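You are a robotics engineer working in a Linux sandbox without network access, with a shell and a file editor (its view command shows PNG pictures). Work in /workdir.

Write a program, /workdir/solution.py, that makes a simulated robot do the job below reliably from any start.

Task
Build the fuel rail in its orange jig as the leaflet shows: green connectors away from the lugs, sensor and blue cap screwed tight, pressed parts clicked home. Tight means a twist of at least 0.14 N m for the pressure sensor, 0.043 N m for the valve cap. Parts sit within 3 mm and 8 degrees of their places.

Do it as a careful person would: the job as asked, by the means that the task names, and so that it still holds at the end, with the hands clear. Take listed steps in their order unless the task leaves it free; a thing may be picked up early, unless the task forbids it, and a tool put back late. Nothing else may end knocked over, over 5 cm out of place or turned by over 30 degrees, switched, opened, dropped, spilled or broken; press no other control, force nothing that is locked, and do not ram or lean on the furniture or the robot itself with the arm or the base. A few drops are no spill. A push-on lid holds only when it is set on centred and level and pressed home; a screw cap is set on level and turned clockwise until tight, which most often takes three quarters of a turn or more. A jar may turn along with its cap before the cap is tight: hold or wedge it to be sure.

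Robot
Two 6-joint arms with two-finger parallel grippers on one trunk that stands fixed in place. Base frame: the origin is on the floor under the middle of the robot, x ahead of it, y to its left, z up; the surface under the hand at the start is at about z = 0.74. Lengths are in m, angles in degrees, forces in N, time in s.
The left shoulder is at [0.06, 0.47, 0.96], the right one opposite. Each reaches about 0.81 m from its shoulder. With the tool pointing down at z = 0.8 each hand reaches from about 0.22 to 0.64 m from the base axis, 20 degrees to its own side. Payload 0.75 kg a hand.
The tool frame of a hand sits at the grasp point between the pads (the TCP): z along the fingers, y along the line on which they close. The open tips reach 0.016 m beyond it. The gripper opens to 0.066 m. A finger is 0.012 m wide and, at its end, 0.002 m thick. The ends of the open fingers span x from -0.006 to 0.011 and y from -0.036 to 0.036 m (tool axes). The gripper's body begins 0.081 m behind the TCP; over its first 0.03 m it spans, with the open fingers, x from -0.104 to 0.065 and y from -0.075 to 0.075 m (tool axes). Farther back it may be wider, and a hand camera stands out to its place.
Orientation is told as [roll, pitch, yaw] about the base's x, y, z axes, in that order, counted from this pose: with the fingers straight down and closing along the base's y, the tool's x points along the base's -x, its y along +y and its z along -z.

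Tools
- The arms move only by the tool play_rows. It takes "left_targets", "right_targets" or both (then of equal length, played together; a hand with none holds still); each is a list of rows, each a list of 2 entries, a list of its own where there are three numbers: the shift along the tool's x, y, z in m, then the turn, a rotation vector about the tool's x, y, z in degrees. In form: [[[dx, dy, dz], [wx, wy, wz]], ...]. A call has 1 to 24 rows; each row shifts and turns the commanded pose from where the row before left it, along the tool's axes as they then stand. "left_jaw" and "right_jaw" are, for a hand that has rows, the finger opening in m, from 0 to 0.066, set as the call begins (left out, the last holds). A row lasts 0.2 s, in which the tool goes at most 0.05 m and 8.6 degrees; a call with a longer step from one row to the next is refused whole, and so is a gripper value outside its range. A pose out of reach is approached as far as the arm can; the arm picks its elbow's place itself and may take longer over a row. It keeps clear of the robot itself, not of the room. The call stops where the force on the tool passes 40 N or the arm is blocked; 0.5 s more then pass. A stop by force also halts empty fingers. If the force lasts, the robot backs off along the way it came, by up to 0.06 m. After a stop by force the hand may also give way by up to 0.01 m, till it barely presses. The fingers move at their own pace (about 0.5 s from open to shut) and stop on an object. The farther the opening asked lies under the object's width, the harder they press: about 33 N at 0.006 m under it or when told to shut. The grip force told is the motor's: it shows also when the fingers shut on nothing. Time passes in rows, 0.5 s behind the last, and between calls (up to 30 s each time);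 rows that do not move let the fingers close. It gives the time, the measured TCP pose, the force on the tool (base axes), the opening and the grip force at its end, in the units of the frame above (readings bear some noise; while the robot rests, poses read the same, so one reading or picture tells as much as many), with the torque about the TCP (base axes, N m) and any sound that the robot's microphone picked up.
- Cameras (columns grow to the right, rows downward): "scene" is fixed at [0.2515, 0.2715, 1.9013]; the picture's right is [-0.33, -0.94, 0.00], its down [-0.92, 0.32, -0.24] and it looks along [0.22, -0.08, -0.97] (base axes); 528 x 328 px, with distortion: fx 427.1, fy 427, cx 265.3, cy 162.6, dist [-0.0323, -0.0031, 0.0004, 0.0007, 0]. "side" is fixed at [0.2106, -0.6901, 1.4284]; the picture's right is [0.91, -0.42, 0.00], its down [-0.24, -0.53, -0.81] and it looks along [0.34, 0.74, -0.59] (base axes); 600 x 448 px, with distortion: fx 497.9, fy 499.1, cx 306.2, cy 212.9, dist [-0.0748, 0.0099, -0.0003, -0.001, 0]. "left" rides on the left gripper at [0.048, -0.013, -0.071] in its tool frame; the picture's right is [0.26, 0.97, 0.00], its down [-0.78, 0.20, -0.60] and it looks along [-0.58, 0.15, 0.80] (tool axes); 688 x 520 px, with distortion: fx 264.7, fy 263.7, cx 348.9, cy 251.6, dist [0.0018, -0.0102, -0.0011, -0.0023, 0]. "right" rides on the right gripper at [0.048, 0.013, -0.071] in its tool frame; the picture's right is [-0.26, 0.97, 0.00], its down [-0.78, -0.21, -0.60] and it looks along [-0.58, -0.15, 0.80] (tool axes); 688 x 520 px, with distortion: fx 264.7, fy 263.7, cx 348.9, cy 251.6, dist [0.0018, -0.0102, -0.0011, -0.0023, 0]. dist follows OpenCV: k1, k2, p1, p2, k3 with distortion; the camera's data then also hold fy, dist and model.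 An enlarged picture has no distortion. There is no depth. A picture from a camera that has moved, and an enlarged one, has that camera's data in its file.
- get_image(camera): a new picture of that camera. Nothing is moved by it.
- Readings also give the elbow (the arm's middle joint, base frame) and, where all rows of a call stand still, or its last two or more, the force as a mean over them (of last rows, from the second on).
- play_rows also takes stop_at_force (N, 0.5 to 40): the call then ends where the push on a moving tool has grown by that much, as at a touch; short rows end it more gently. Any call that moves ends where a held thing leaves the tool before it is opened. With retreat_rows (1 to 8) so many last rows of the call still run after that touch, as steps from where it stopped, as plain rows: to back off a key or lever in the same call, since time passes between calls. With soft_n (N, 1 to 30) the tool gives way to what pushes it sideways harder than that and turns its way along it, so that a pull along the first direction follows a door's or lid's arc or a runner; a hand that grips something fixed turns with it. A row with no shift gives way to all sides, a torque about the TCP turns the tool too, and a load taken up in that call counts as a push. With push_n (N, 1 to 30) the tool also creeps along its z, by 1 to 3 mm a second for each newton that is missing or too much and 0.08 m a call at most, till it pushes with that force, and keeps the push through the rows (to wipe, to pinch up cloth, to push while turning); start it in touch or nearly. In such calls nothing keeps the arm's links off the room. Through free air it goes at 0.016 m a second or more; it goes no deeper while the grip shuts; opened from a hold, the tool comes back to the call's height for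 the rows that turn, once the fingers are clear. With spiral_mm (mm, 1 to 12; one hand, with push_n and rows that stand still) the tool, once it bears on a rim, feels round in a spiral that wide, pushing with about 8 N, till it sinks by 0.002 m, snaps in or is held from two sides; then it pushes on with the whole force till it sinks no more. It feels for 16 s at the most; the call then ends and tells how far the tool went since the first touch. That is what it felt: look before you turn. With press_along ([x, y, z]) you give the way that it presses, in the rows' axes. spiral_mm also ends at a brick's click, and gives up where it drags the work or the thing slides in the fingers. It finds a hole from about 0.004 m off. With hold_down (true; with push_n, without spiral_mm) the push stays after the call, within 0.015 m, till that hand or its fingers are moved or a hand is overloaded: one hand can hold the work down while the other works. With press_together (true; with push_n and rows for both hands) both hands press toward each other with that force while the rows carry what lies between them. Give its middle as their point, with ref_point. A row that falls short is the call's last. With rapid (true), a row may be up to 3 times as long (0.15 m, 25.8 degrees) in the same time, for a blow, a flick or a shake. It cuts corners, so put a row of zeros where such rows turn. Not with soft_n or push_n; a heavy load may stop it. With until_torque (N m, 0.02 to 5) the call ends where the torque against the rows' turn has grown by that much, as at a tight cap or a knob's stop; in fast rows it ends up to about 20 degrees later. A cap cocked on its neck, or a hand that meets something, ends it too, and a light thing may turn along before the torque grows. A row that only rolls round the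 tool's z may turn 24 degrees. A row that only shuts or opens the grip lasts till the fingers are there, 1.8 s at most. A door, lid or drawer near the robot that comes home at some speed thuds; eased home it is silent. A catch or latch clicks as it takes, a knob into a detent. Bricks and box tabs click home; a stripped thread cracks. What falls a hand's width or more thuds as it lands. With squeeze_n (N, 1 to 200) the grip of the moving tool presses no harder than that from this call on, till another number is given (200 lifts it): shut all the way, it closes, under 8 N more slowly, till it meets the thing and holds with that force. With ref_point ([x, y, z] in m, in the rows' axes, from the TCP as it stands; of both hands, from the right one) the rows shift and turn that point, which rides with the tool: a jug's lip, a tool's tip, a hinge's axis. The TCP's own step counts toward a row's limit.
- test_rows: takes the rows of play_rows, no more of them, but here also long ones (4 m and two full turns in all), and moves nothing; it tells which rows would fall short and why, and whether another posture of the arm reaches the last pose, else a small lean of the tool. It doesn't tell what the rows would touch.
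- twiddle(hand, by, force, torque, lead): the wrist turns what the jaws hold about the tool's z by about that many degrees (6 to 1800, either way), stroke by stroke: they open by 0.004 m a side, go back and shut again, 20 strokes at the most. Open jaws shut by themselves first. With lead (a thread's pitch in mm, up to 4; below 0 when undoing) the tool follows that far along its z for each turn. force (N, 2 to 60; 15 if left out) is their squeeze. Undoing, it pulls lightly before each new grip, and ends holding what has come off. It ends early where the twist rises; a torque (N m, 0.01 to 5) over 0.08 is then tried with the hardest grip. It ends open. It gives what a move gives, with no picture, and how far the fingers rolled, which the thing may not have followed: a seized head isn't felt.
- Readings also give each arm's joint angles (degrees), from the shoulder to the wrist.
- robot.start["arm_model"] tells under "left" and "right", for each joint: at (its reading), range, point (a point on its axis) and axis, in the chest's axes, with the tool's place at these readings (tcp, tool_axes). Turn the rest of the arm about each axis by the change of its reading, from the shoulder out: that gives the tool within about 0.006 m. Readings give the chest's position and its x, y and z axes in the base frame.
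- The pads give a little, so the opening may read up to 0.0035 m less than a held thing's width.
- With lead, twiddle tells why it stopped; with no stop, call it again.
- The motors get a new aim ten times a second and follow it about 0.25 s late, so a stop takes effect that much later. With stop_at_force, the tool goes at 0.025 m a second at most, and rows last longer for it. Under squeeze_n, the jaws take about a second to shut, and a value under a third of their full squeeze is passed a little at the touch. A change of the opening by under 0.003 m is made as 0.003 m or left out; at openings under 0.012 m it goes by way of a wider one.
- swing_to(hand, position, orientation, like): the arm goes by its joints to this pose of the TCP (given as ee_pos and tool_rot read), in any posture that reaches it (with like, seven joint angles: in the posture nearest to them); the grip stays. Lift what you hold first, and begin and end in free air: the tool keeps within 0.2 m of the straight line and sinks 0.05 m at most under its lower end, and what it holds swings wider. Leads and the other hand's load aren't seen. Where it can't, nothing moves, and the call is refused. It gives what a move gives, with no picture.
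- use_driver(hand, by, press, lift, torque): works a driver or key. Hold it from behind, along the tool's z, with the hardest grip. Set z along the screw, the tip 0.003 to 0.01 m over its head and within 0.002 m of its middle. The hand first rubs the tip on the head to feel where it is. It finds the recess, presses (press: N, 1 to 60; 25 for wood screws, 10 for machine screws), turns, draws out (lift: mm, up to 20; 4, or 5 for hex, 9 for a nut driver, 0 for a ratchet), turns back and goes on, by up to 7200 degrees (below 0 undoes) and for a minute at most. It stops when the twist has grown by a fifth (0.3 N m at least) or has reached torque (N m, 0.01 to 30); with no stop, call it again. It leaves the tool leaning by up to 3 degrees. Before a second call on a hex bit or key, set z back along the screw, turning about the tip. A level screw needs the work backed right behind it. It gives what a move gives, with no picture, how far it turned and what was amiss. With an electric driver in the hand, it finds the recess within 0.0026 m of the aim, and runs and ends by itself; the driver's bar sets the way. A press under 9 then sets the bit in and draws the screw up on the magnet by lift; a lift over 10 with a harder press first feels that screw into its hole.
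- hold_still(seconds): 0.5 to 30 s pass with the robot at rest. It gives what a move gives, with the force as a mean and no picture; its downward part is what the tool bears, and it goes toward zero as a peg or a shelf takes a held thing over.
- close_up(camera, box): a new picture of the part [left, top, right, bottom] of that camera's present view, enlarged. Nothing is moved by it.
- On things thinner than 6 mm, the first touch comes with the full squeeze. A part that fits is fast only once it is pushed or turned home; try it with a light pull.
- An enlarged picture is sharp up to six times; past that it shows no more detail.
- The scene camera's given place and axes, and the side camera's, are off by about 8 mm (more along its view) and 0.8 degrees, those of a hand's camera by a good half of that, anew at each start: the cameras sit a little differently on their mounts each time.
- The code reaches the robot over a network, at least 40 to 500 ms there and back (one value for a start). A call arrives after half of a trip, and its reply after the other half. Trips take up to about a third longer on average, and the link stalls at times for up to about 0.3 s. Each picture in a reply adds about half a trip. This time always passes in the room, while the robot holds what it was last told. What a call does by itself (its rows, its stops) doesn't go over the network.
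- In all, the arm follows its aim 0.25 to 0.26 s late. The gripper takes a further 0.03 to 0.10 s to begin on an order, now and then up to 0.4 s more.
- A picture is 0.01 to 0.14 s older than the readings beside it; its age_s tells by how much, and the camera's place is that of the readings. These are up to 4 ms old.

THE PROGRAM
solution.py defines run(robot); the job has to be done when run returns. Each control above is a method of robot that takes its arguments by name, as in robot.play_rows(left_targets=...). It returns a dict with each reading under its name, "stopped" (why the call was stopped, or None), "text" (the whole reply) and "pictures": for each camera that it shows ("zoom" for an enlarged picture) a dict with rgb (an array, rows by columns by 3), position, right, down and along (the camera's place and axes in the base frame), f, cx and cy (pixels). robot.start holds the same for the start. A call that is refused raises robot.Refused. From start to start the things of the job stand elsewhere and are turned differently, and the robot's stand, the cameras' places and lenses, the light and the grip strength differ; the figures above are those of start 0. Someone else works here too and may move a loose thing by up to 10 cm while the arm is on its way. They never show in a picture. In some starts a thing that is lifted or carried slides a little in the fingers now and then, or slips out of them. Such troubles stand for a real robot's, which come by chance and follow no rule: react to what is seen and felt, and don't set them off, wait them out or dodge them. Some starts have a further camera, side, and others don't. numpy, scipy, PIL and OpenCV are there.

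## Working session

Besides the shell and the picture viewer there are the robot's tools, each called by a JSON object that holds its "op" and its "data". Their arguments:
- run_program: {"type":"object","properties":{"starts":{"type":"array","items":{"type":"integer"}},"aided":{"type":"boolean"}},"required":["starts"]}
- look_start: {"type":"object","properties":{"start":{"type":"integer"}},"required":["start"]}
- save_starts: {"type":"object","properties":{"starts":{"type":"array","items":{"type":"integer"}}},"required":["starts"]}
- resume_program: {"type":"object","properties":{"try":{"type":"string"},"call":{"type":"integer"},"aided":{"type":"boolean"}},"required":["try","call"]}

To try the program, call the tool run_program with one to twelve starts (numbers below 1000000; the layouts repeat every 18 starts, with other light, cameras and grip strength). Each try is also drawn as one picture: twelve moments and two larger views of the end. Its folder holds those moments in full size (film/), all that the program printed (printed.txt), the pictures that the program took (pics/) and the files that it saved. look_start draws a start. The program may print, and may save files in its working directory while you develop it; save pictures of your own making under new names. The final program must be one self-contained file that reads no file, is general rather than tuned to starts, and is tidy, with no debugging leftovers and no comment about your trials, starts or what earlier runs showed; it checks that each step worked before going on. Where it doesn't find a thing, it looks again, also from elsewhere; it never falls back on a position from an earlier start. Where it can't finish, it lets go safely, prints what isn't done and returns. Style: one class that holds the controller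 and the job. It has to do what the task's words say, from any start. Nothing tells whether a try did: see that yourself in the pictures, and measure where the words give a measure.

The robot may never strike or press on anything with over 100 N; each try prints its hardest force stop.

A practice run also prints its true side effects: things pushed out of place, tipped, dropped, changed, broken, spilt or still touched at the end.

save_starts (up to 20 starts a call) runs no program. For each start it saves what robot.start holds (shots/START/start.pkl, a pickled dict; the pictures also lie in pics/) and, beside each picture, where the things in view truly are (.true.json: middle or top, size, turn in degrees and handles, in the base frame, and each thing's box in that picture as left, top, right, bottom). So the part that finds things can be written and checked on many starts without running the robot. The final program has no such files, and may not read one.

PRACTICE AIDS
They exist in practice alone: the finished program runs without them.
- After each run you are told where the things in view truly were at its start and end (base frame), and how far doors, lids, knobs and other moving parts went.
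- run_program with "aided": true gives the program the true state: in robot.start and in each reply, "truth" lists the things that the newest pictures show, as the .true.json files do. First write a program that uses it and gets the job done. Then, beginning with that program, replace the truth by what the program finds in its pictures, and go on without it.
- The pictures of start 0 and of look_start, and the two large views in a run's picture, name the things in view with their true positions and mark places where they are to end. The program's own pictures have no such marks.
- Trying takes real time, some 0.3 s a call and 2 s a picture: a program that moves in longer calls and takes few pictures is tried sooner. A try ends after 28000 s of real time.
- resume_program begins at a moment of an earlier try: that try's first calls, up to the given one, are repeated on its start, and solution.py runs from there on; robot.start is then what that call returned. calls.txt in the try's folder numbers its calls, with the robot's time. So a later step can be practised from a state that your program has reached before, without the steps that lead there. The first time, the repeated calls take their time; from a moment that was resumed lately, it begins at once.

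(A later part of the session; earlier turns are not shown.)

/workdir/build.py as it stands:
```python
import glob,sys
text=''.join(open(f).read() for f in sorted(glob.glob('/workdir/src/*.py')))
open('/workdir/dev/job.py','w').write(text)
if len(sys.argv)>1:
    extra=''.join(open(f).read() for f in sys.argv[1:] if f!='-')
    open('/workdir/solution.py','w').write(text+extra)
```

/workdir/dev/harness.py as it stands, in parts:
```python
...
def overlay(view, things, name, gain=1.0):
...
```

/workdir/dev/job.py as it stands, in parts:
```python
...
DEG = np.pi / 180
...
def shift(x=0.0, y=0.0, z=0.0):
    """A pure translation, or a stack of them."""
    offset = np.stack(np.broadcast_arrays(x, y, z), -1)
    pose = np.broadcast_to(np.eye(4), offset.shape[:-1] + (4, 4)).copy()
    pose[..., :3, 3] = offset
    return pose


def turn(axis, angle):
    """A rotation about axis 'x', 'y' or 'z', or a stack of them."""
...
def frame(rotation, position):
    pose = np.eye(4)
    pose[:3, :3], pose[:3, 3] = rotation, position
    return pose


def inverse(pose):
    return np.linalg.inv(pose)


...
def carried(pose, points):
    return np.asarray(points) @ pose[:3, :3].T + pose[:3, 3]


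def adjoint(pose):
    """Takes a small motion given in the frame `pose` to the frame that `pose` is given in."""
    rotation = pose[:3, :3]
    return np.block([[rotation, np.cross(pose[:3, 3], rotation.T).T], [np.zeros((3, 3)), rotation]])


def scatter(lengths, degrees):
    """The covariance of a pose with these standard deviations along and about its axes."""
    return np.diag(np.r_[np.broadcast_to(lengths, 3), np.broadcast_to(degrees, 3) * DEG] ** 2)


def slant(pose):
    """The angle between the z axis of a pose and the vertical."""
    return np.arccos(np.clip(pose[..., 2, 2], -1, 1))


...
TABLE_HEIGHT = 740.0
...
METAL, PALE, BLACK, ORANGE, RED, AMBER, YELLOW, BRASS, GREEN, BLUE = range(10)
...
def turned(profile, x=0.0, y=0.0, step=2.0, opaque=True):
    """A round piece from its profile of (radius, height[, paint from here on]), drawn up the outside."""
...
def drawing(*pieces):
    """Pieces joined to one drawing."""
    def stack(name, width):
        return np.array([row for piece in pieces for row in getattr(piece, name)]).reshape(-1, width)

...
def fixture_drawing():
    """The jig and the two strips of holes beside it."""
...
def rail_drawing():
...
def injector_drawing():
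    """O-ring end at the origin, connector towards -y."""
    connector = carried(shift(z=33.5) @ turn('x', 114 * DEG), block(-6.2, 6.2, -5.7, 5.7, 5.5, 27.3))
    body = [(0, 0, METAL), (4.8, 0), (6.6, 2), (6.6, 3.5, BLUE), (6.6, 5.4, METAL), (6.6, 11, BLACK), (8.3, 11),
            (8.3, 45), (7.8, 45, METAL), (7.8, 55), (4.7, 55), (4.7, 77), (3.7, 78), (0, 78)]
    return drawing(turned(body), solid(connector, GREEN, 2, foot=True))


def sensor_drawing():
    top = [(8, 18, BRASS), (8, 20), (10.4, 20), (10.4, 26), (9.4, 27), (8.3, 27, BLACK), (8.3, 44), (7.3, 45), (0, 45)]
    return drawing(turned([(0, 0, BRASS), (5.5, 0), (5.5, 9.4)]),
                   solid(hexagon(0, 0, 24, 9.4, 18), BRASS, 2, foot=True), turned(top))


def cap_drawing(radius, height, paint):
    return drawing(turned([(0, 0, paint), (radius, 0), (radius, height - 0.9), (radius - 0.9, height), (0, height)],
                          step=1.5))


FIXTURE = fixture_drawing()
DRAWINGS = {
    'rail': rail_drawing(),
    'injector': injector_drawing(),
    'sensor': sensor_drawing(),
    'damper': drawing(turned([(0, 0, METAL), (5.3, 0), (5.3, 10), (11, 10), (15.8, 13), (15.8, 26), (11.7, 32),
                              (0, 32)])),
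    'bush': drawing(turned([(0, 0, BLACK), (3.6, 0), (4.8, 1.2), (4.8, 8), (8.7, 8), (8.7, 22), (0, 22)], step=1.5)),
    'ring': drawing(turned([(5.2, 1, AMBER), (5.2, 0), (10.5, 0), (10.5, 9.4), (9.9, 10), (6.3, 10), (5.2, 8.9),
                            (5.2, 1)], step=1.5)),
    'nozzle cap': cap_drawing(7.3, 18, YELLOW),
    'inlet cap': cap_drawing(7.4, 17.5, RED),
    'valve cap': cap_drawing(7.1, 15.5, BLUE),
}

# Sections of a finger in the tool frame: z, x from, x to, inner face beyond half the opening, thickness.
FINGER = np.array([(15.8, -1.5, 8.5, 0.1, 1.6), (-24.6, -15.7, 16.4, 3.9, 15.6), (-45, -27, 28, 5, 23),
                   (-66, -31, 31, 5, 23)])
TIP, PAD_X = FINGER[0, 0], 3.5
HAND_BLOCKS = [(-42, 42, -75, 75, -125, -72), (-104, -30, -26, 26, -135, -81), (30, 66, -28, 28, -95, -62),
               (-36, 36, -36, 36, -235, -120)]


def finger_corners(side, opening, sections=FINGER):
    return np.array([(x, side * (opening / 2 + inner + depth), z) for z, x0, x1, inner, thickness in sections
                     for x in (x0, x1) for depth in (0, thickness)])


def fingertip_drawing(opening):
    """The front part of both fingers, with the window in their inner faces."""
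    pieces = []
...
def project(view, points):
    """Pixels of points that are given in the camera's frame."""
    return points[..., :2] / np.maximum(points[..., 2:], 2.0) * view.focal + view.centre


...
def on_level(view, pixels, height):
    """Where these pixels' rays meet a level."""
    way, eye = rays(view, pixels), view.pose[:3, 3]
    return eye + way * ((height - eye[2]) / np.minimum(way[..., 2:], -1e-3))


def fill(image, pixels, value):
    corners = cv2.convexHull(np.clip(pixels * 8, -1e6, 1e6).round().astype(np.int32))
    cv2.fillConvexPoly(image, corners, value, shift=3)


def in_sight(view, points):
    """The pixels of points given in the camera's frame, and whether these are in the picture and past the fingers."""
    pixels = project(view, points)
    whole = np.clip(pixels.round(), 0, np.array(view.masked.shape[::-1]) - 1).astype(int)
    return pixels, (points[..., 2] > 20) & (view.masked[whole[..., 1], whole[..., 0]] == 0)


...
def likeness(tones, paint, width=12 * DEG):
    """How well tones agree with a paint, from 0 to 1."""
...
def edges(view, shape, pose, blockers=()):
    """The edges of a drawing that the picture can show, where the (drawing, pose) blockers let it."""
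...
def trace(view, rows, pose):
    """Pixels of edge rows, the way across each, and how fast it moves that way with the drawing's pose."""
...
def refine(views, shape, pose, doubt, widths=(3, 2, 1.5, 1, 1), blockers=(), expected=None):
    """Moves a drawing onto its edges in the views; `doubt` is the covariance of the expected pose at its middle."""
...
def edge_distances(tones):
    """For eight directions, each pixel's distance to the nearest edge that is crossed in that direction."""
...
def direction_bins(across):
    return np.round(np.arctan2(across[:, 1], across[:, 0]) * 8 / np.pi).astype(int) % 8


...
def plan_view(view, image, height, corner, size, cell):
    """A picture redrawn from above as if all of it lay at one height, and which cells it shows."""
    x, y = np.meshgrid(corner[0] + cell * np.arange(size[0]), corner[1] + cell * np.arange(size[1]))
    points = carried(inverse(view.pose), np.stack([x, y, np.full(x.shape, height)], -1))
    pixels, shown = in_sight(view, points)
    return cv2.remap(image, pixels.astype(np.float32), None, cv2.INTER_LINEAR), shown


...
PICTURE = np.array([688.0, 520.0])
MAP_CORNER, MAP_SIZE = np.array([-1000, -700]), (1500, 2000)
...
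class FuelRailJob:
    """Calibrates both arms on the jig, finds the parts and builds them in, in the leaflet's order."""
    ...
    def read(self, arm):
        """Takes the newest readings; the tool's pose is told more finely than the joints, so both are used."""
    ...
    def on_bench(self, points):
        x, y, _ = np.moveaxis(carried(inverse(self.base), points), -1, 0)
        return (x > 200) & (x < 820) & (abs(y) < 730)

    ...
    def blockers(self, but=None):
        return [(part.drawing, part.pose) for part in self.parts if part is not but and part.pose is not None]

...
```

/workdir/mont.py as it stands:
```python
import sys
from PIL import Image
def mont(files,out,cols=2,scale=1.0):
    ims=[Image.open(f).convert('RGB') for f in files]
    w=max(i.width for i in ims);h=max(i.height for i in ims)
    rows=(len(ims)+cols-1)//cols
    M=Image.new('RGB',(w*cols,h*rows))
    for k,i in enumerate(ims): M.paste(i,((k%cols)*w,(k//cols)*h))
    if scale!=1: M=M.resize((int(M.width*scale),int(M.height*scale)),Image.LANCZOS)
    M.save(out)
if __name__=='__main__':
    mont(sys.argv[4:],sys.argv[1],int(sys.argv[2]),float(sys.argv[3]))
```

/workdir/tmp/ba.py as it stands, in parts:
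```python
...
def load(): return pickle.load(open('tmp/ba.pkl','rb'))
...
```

View /workdir/tmp/a.png

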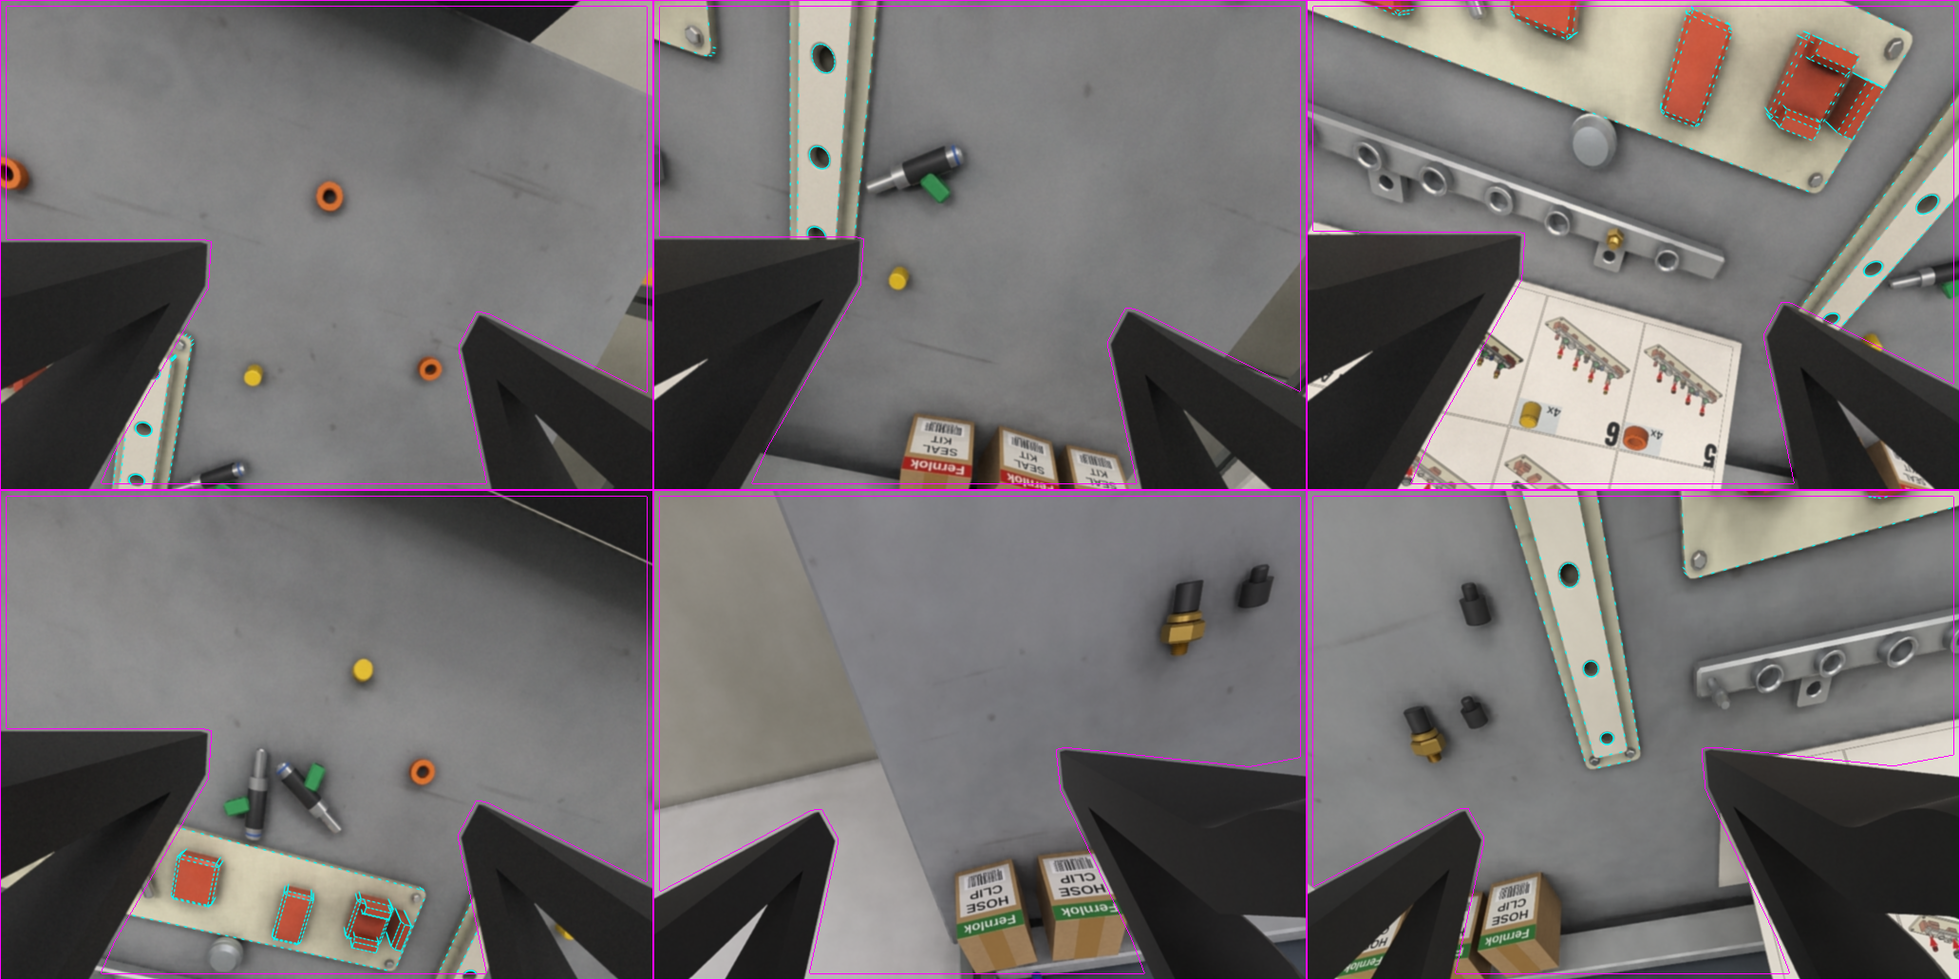

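```bash
cd /workdir && python3 - <<'EOF'
import re
s=open('src/b_shapes.py').read()
old=s[s.index("FIXTURE = fixture_drawing()"):s.index("# Sections of a finger")]
new='''FIXTURE = fixture_drawing()
DRAWINGS = {
    'rail': rail_drawing(),
    'injector': injector_drawing(),
    'sensor': sensor_drawing(),
    'ring': drawing(turned([(5.2, 1, AMBER), (5.2, 0), (10.5, 0), (10.5, 9.4), (9.9, 10), (6.3, 10), (5.2, 8.9),
                            (5.2, 1)], step=1.5)),
    'nozzle cap': cap_drawing(7.3, 18, YELLOW),
    'inlet cap': cap_drawing(7.4, 17.5, RED),
    'valve cap': cap_drawing(7.1, 15.5, BLUE),
    'bush': drawing(turned([(0, 0, BLACK), (3.6, 0), (4.8, 1.2), (4.8, 8), (8.7, 8), (8.7, 22), (0, 22)], step=1.5)),
    'damper': drawing(turned([(0, 0, METAL), (5.3, 0), (5.3, 10), (11, 10), (15.8, 13), (15.8, 26), (11.7, 32),
                              (0, 32)])),
}

# What gives a part away: a paint, where on the part it is, its least area, and the (tilt, spin) degrees it rests in.
ANY_WAY = ((0, 0), (90, 0), (180, 0))
MARKS = {
    'rail': (BRASS, (-93, 0, 27), 30, ((0, 0),)),
    'injector': (GREEN, (0, -17, 26), 60, ((80, 0), (94, 0), (80, 180), (94, 180))),
    'sensor': (BRASS, (0, 0, 15), 120, ((88, 0), (100, 0), (88, 30), (100, 30), (0, 0), (180, 0))),
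    'ring': (AMBER, (0, 0, 6), 90, ((0, 0), (90, 0))),
    'nozzle cap': (YELLOW, (0, 0, 9), 80, ANY_WAY),
    'inlet cap': (RED, (0, 0, 9), 80, ANY_WAY),
    'valve cap': (BLUE, (0, 0, 8), 70, ANY_WAY),
    'bush': (BLACK, (0, 0, 13), 110, ANY_WAY),
    'damper': (METAL, (0, 0, 19), 150, ANY_WAY),
}

'''
s=s.replace(old,new)
open('src/b_shapes.py','w').write(s)
s=open('src/c_vision.py').read()
s+='''

def silhouette(view, things, lowest=-np.inf):
    """The pixels that (drawing, pose) things cover, leaving out their pieces below some height."""
    covered = np.zeros(view.masked.shape, np.uint8)
    for shape, pose in things:
        to_camera = inverse(view.pose) @ pose
        for hull in shape.hulls:
            corners = carried(to_camera, hull)
            if hull[:, 2].max() > lowest and corners[:, 2].min() > 5:
                fill(covered, project(view, corners), 1)
    return covered


def square(size):
    return np.ones((size, size), np.uint8)


def patches(view, paint, things, pixel_size):
    """Middles and areas of the patches of a paint that known things don't explain; bare metal shows by its edges."""
    known = silhouette(view, things) | silhouette(view, [(FIXTURE, np.eye(4))], 12) | view.masked
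    if paint == METAL:
        known = cv2.dilate(known, square(9))
        for pixel in trace(view, edges(view, FIXTURE, np.eye(4)), np.eye(4))[0]:
            cv2.circle(known, pixel.round().astype(int), int(6 / pixel_size), 1, -1)
        lines = np.float32((view.distances.min(0) == 0) & (known == 0))
        density = cv2.GaussianBlur(lines, (0, 0), 10 / pixel_size) / pixel_size
        peaks = (density == cv2.dilate(density, square(int(30 / pixel_size)))) & (density > 0.03)
        return [(at[::-1], 5000 * density[tuple(at)]) for at in np.argwhere(peaks)]
    marked = np.uint8((likeness(view.tones, paint, 9 * DEG) > 0.5) & (cv2.dilate(known, square(3)) == 0))
    marked = cv2.morphologyEx(cv2.morphologyEx(marked, cv2.MORPH_CLOSE, square(3)), cv2.MORPH_OPEN, square(3))
    _, _, stats, middles = cv2.connectedComponentsWithStats(marked)
    return list(zip(middles[1:], stats[1:, cv2.CC_STAT_AREA] * pixel_size ** 2))


def resting_turns(kind):
    """The turns in which a part of this kind may be found."""
    step = min(12.0, 400 / DRAWINGS[kind].radius)
    return [turn('z', yaw * DEG) @ turn('y', tilt * DEG) @ turn('z', spin * DEG) for tilt, spin in MARKS[kind][3]
            for yaw in (np.arange(0, 360, step) if tilt % 180 or kind == 'rail' else [0])]


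def slide(view, shape, pose, reach):
    """Shifts a drawing across the picture to where its outline is nearest to edges; gives the misfit too."""
    depth = carried(inverse(view.pose) @ pose, shape.middle)[2]
    rows = edges(view, shape, pose)
    rows = rows[rows[:, 12] != rows[:, 13]]
    rows = rows[::max(1, len(rows) // 100)]
    if len(rows) < 15:
        return 1.0, pose
    pixels, across, _ = trace(view, rows, pose)
    scale, steps = view.focal / depth, np.arange(-reach, reach + 0.1, 1.0)
    offsets = np.stack(np.meshgrid(steps, steps), -1).reshape(-1, 2)
    at = np.clip(pixels + scale * offsets[:, None] + 0.5, 0, np.array(view.masked.shape[::-1]) - 1).astype(int)
    misfit = np.minimum(view.distances[direction_bins(across), at[..., 1], at[..., 0]] / (2.5 * scale), 1).mean(1)
    middle = carried(pose, shape.middle)
    moved = on_level(view, project(view, carried(inverse(view.pose), middle)) + scale * offsets[misfit.argmin()],
                     middle[2])
    return misfit.min(), shift(*(moved - middle)) @ pose
'''
open('src/c_vision.py','w').write(s)
EOF
cat > src/f_find.py <<'EOF'

    # ------------------------------------------------------------ finding the parts

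    def ground(self, point):
        """The height of what a loose part at this point rests on: the table or the plate of the jig."""
        return 8.0 if abs(point[0]) < 215 and abs(point[1] - 9) < 49 else 0.0

    def map_clutter(self, views):
        """Bars the back of the bench where no view shows it bare; the leaflet there leans away from its foot."""
        cell, size = 4.0, (200, 400)
        to_base, corner = inverse(self.base @ shift(z=TABLE_HEIGHT)), np.array([200.0, -800.0])
        bare = np.zeros(size[::-1], bool)
        for view in views:
            light, a, b = np.moveaxis(view.tones, -1, 0)
            odd = ((light > 0.25) | (np.hypot(a, b) > 0.25)) & (silhouette(view, self.fixed) == 0)
            seen_from = Record(**{**vars(view), 'pose': to_base @ view.pose})
            odd, shown = plan_view(seen_from, np.float32(odd), 0.0, corner, size, cell)
            odd = cv2.morphologyEx(np.uint8(shown & (odd > 0.5)), cv2.MORPH_CLOSE, square(5)) | ~shown
            bare |= shown & (cv2.morphologyEx(odd, cv2.MORPH_OPEN, square(9)) == 0)
        x = corner[0] + cell * np.arange(size[0])
        barred = np.maximum.accumulate((~bare & (x > to_base[0, 3] + 170)) | (x > 810), axis=1)
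        heights = np.uint8(np.minimum(barred * (15 + 2 * cell * np.cumsum(barred, axis=1)), 255))
        to_map = shift(*-MAP_CORNER) @ inverse(to_base) @ shift(*corner) @ np.diag([cell, cell, 1, 1])
        self.barred = cv2.warpAffine(heights, to_map[:2, [0, 1, 3]], MAP_SIZE[::-1], flags=cv2.INTER_NEAREST,
                                     borderMode=cv2.BORDER_REPLICATE)
        self.maps = {}

    def in_the_open(self, point):
        column, row = (point[:2] - MAP_CORNER).astype(int)
        return bool(self.on_bench(point)) and self.barred[row, column] == 0

    def recognise(self, view, kind, pixel):
        """The best fit of a part whose mark is at this pixel."""
        shape, mark = DRAWINGS[kind], MARKS[kind][1]
        guesses = []
        for pose in resting_turns(kind):
            lowest, anchor = carried(pose, shape.corners)[:, 2].min(), carried(pose, mark)
            spot = on_level(view, pixel, anchor[2] - lowest)
            spot = on_level(view, pixel, anchor[2] - lowest + self.ground(spot))
            guesses.append(slide(view, shape, shift(*(spot - anchor)) @ pose, 6))
        guesses.sort(key=lambda guess: guess[0])
        guesses = guesses[:3] + [guess for guess in guesses[3:] if abs(guess[1][2, 2]) > 0.99][:2]
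        fits = [refine([view], shape, pose, self.rest_doubt(kind, pose), (3, 2, 1.5, 1, 1, 0.8), self.fixed)
                for _, pose in guesses]
        for fit in fits:
            shown = in_sight(view, carried(inverse(view.pose) @ fit.pose, shape.corners))[1].mean()
            fit.merit = fit.score * min(1, 0.4 + 0.7 * shown + 0.3 * (kind == 'rail')) - 0.01 * fit.stray
        return max(fits, key=lambda fit: fit.merit)

    @staticmethod
    def rest_doubt(kind, pose, across=3.0):
        """How far a resting part may be from a guess: one that stands is level, one that lies may lean."""
        standing = abs(pose[2, 2]) > 0.99
        doubt = scatter((across, across, 0.3), (0.3, 0.3, 5)) if standing else scatter((across, across, 3), 7)
        to_part = adjoint(frame(pose[:3, :3].T, 0))
        return to_part @ doubt @ to_part.T

    def find_parts(self, views):
        """Gives the parts whose places aren't known the best fits in these views."""
        for kind, (paint, _, least, _) in MARKS.items():
            lost, fits = [part for part in self.parts if part.kind == kind and part.pose is None], []
            for view in views * bool(lost):
                if not hasattr(view, 'distances'):
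                    view.distances = edge_distances(view.tones)
                size = np.linalg.norm(on_level(view, PICTURE / 2, 10.0) - view.pose[:3, 3]) / view.focal
                found = [(area, pixel) for pixel, area in patches(view, paint, self.blockers(), min(size, 2.0))
                         if least < area < 12 * least and self.in_the_open(on_level(view, pixel, 10.0))]
                found.sort(key=lambda patch: -patch[0])
                fits += [self.recognise(view, kind, pixel) for _, pixel in found[:len(lost) + 3]]
            for fit in sorted(fits, key=lambda fit: -fit.merit):
                middle = carried(fit.pose, DRAWINGS[kind].middle)
                gaps = [np.linalg.norm(carried(pose, shape.middle) - middle) for shape, pose in self.blockers()]
                if lost and fit.merit > 0.6 and min(gaps, default=99) > 12:
                    lost.pop().pose = fit.pose
EOF
python3 build.py && cat > tmp/t2.py <<'EOF'
import sys,os,json,time
sys.path.insert(0,'/workdir/dev')
os.chdir('/workdir/tmp')
exec(open('/workdir/dev/job.py').read()+open('/workdir/dev/harness.py').read())
import glob
for d in sys.argv[1:]:
    S=int(d.split('start')[-1])%18
    views,base=pickle.load(open('/workdir/runs/%s/survey.pkl'%d,'rb'))
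    for v in views: v.tones=v.tones.astype(np.float32); del v.distances
    job=FuelRailJob.__new__(FuelRailJob)
    job.base,job.fixed,job.maps,job.rng=base,[(FIXTURE,np.eye(4))],{},np.random.default_rng(0)
    job.parts=[Record(kind=k,drawing=DRAWINGS[k],pose=None) for k,n in (('rail',1),('injector',4),('sensor',1),('ring',4),('nozzle cap',4),('inlet cap',1),('valve cap',1),('bush',2),('damper',1)) for _ in range(n)]
    t=time.process_time()
    job.map_clutter(views)
    orig=job.recognise
    log=[]
    def rec(view,kind,pixel):
        f=orig(view,kind,pixel); log.append((kind,f)); return f
    job.recognise=rec
    job.find_parts(views)
    print(d,'cpu %.1f'%(time.process_time()-t),len(log),'missing',[p.kind for p in job.parts if p.pose is None])
    truth={}
    for f in glob.glob('/workdir/shots/%d/pics/*.true.json'%S):
        for th in json.load(open(f))['things']: truth[tuple(th['centre'])]=th
    C=np.array(list(truth))*1000
    line=[]
    for p in job.parts:
        if p.pose is None: continue
        c=carried(inverse(base)@p.pose,p.drawing.middle); k=np.linalg.norm(C-c,axis=1).argmin()
        f=[f for _,f in log if f.pose is p.pose][0]
        th=list(truth.values())[k]
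        line.append('%s %.2f d=%.0f t=%.0f/%s'%(p.kind[:3],f.merit,np.linalg.norm(C[k]-c),slant(p.pose)/DEG,th.get('tilt')))
    print('  '+' | '.join(line))
    used=[carried(p.pose,p.drawing.middle) for p in job.parts if p.pose is not None]
    print('  false:',[(k[:3],round(float(f.merit),2)) for k,f in log if f.merit>0.4 and min(np.linalg.norm(carried(f.pose,DRAWINGS[k].middle)-u) for u in used)>10])
    ims=[overlay(v,job.blockers(),None) for v in views]
    cv2.imwrite('s%d.png'%S,np.vstack([np.hstack(ims[i:i+4]) for i in range(0,8,4)]))
    job.heights(np.zeros(3),0)
    cv2.imwrite('h%d.png'%S,cv2.resize(np.uint8(np.sqrt(list(job.maps.values())[-1][0]/255.)*255),None,fx=.4,fy=.4,interpolation=cv2.INTER_AREA))
EOF
python3 tmp/t2.py 012_start0 012_start1 012_start2 012_start7
```

```text
012_start0 cpu 13.0 70 missing ['injector', 'ring', 'nozzle cap', 'inlet cap', 'damper']
  rai 0.72 d=8 t=0/0 | inj 0.65 d=20 t=89/90 | inj 0.67 d=8 t=89/90 | inj 0.68 d=12 t=89/90 | sen 0.71 d=9 t=101/98 | rin 0.76 d=14 t=0/0 | rin 0.78 d=25 t=0/0 | rin 0.85 d=21 t=0/0 | noz 0.78 d=12 t=0/0 | noz 0.83 d=20 t=0/0 | noz 0.83 d=20 t=0/0 | val 0.85 d=215 t=0/90 | bus 0.82 d=8 t=91/90 | bus 0.84 d=82 t=91/90
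  false: [('bus', 0.51), ('bus', 0.41), ('bus', 0.43), ('dam', 0.43), ('dam', 0.53), ('dam', 0.47), ('dam', 0.45), ('dam', 0.56)]
012_start1 cpu 11.3 95 missing ['rail', 'injector', 'sensor', 'ring']
  inj 0.62 d=12 t=90/90 | inj 0.69 d=9 t=72/72 | inj 0.72 d=13 t=91/90 | rin 0.72 d=13 t=0/0 | rin 0.77 d=5 t=0/0 | rin 0.82 d=10 t=0/0 | noz 0.67 d=266 t=90/90 | noz 0.82 d=3 t=180/0 | noz 0.82 d=11 t=0/0 | noz 0.82 d=1 t=0/0 | inl 0.84 d=241 t=0/0 | val 0.78 d=159 t=0/0 | bus 0.80 d=15 t=91/90 | bus 0.82 d=246 t=92/90 | dam 0.60 d=15 t=0/0
  false: [('rin', 0.46), ('rin', 0.58), ('noz', 0.53), ('noz', 0.48), ('noz', 0.4), ('bus', 0.45), ('bus', 0.49), ('bus', 0.42), ('bus', 0.43), ('dam', 0.6), ('dam', 0.46), ('dam', 0.4), ('dam', 0.44), ('dam', 0.54), ('dam', 0.43), ('dam', 0.46), ('dam', 0.49), ('dam', 0.44), ('dam', 0.57), ('dam', 0.46), ('dam', 0.57), ('dam', 0.42), ('dam', 0.46), ('dam', 0.5), ('dam', 0.46), ('dam', 0.54), ('dam', 0.51), ('dam', 0.6), ('dam', 0.55), ('dam', 0.46)]
012_start2 cpu 13.9 93 missing ['injector', 'injector', 'inlet cap', 'damper']
  rai 0.63 d=10 t=0/0 | inj 0.67 d=11 t=92/90 | inj 0.69 d=6 t=89/90 | sen 0.63 d=17 t=104/112 | rin 0.77 d=14 t=0/0 | rin 0.78 d=14 t=0/0 | rin 0.80 d=14 t=0/0 | rin 0.82 d=5 t=0/0 | noz 0.81 d=12 t=180/0 | noz 0.83 d=11 t=0/0 | noz 0.84 d=15 t=0/0 | noz 0.84 d=6 t=0/0 | val 0.83 d=103 t=0/112 | bus 0.67 d=301 t=0/0 | bus 0.81 d=10 t=90/90
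  false: [('inj', 0.58), ('bus', 0.63), ('bus', 0.41), ('bus', 0.59), ('bus', 0.5), ('bus', 0.41), ('bus', 0.49), ('bus', 0.52), ('bus', 0.5), ('bus', 0.54), ('dam', 0.52), ('dam', 0.56), ('dam', 0.48), ('dam', 0.6), ('dam', 0.51), ('dam', 0.44), ('dam', 0.51), ('dam', 0.46), ('dam', 0.45), ('dam', 0.49), ('dam', 0.57), ('dam', 0.44), ('dam', 0.47), ('dam', 0.5), ('dam', 0.45), ('dam', 0.46), ('dam', 0.53), ('dam', 0.42), ('dam', 0.47), ('dam', 0.42), ('dam', 0.43), ('dam', 0.48), ('dam', 0.51)]
012_start7 cpu 15.3 101 missing ['rail', 'injector']
  inj 0.66 d=16 t=92/90 | inj 0.66 d=17 t=90/90 | inj 0.71 d=17 t=88/90 | sen 0.71 d=15 t=102/98 | rin 0.77 d=15 t=0/0 | rin 0.82 d=8 t=0/0 | rin 0.85 d=11 t=0/0 | rin 0.85 d=11 t=0/0 | noz 0.80 d=19 t=180/0 | noz 0.82 d=18 t=0/0 | noz 0.84 d=12 t=0/0 | noz 0.85 d=20 t=180/0 | inl 0.85 d=140 t=180/90 | val 0.82 d=106 t=0/98 | bus 0.79 d=11 t=0/90 | bus 0.81 d=179 t=93/90 | dam 0.72 d=220 t=89/90
  false: [('noz', 0.43), ('bus', 0.59), ('bus', 0.49), ('bus', 0.51), ('bus', 0.45), ('bus', 0.43), ('dam', 0.58), ('dam', 0.42), ('dam', 0.51), ('dam', 0.41), ('dam', 0.4), ('dam', 0.48), ('dam', 0.51), ('dam', 0.44), ('dam', 0.56), ('dam', 0.58), ('dam', 0.52), ('dam', 0.53), ('dam', 0.41), ('dam', 0.45), ('dam', 0.5), ('dam', 0.49), ('dam', 0.49), ('dam', 0.55), ('dam', 0.51), ('dam', 0.41), ('dam', 0.48)]
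```

```bash
cd /workdir && python3 mont.py tmp/a.png 1 0.7 tmp/s1.png tmp/s7.png; python3 mont.py tmp/b.png 2 0.8 tmp/h0.png tmp/h1.png tmp/h2.png tmp/h7.png
```

```text
(no output)
```

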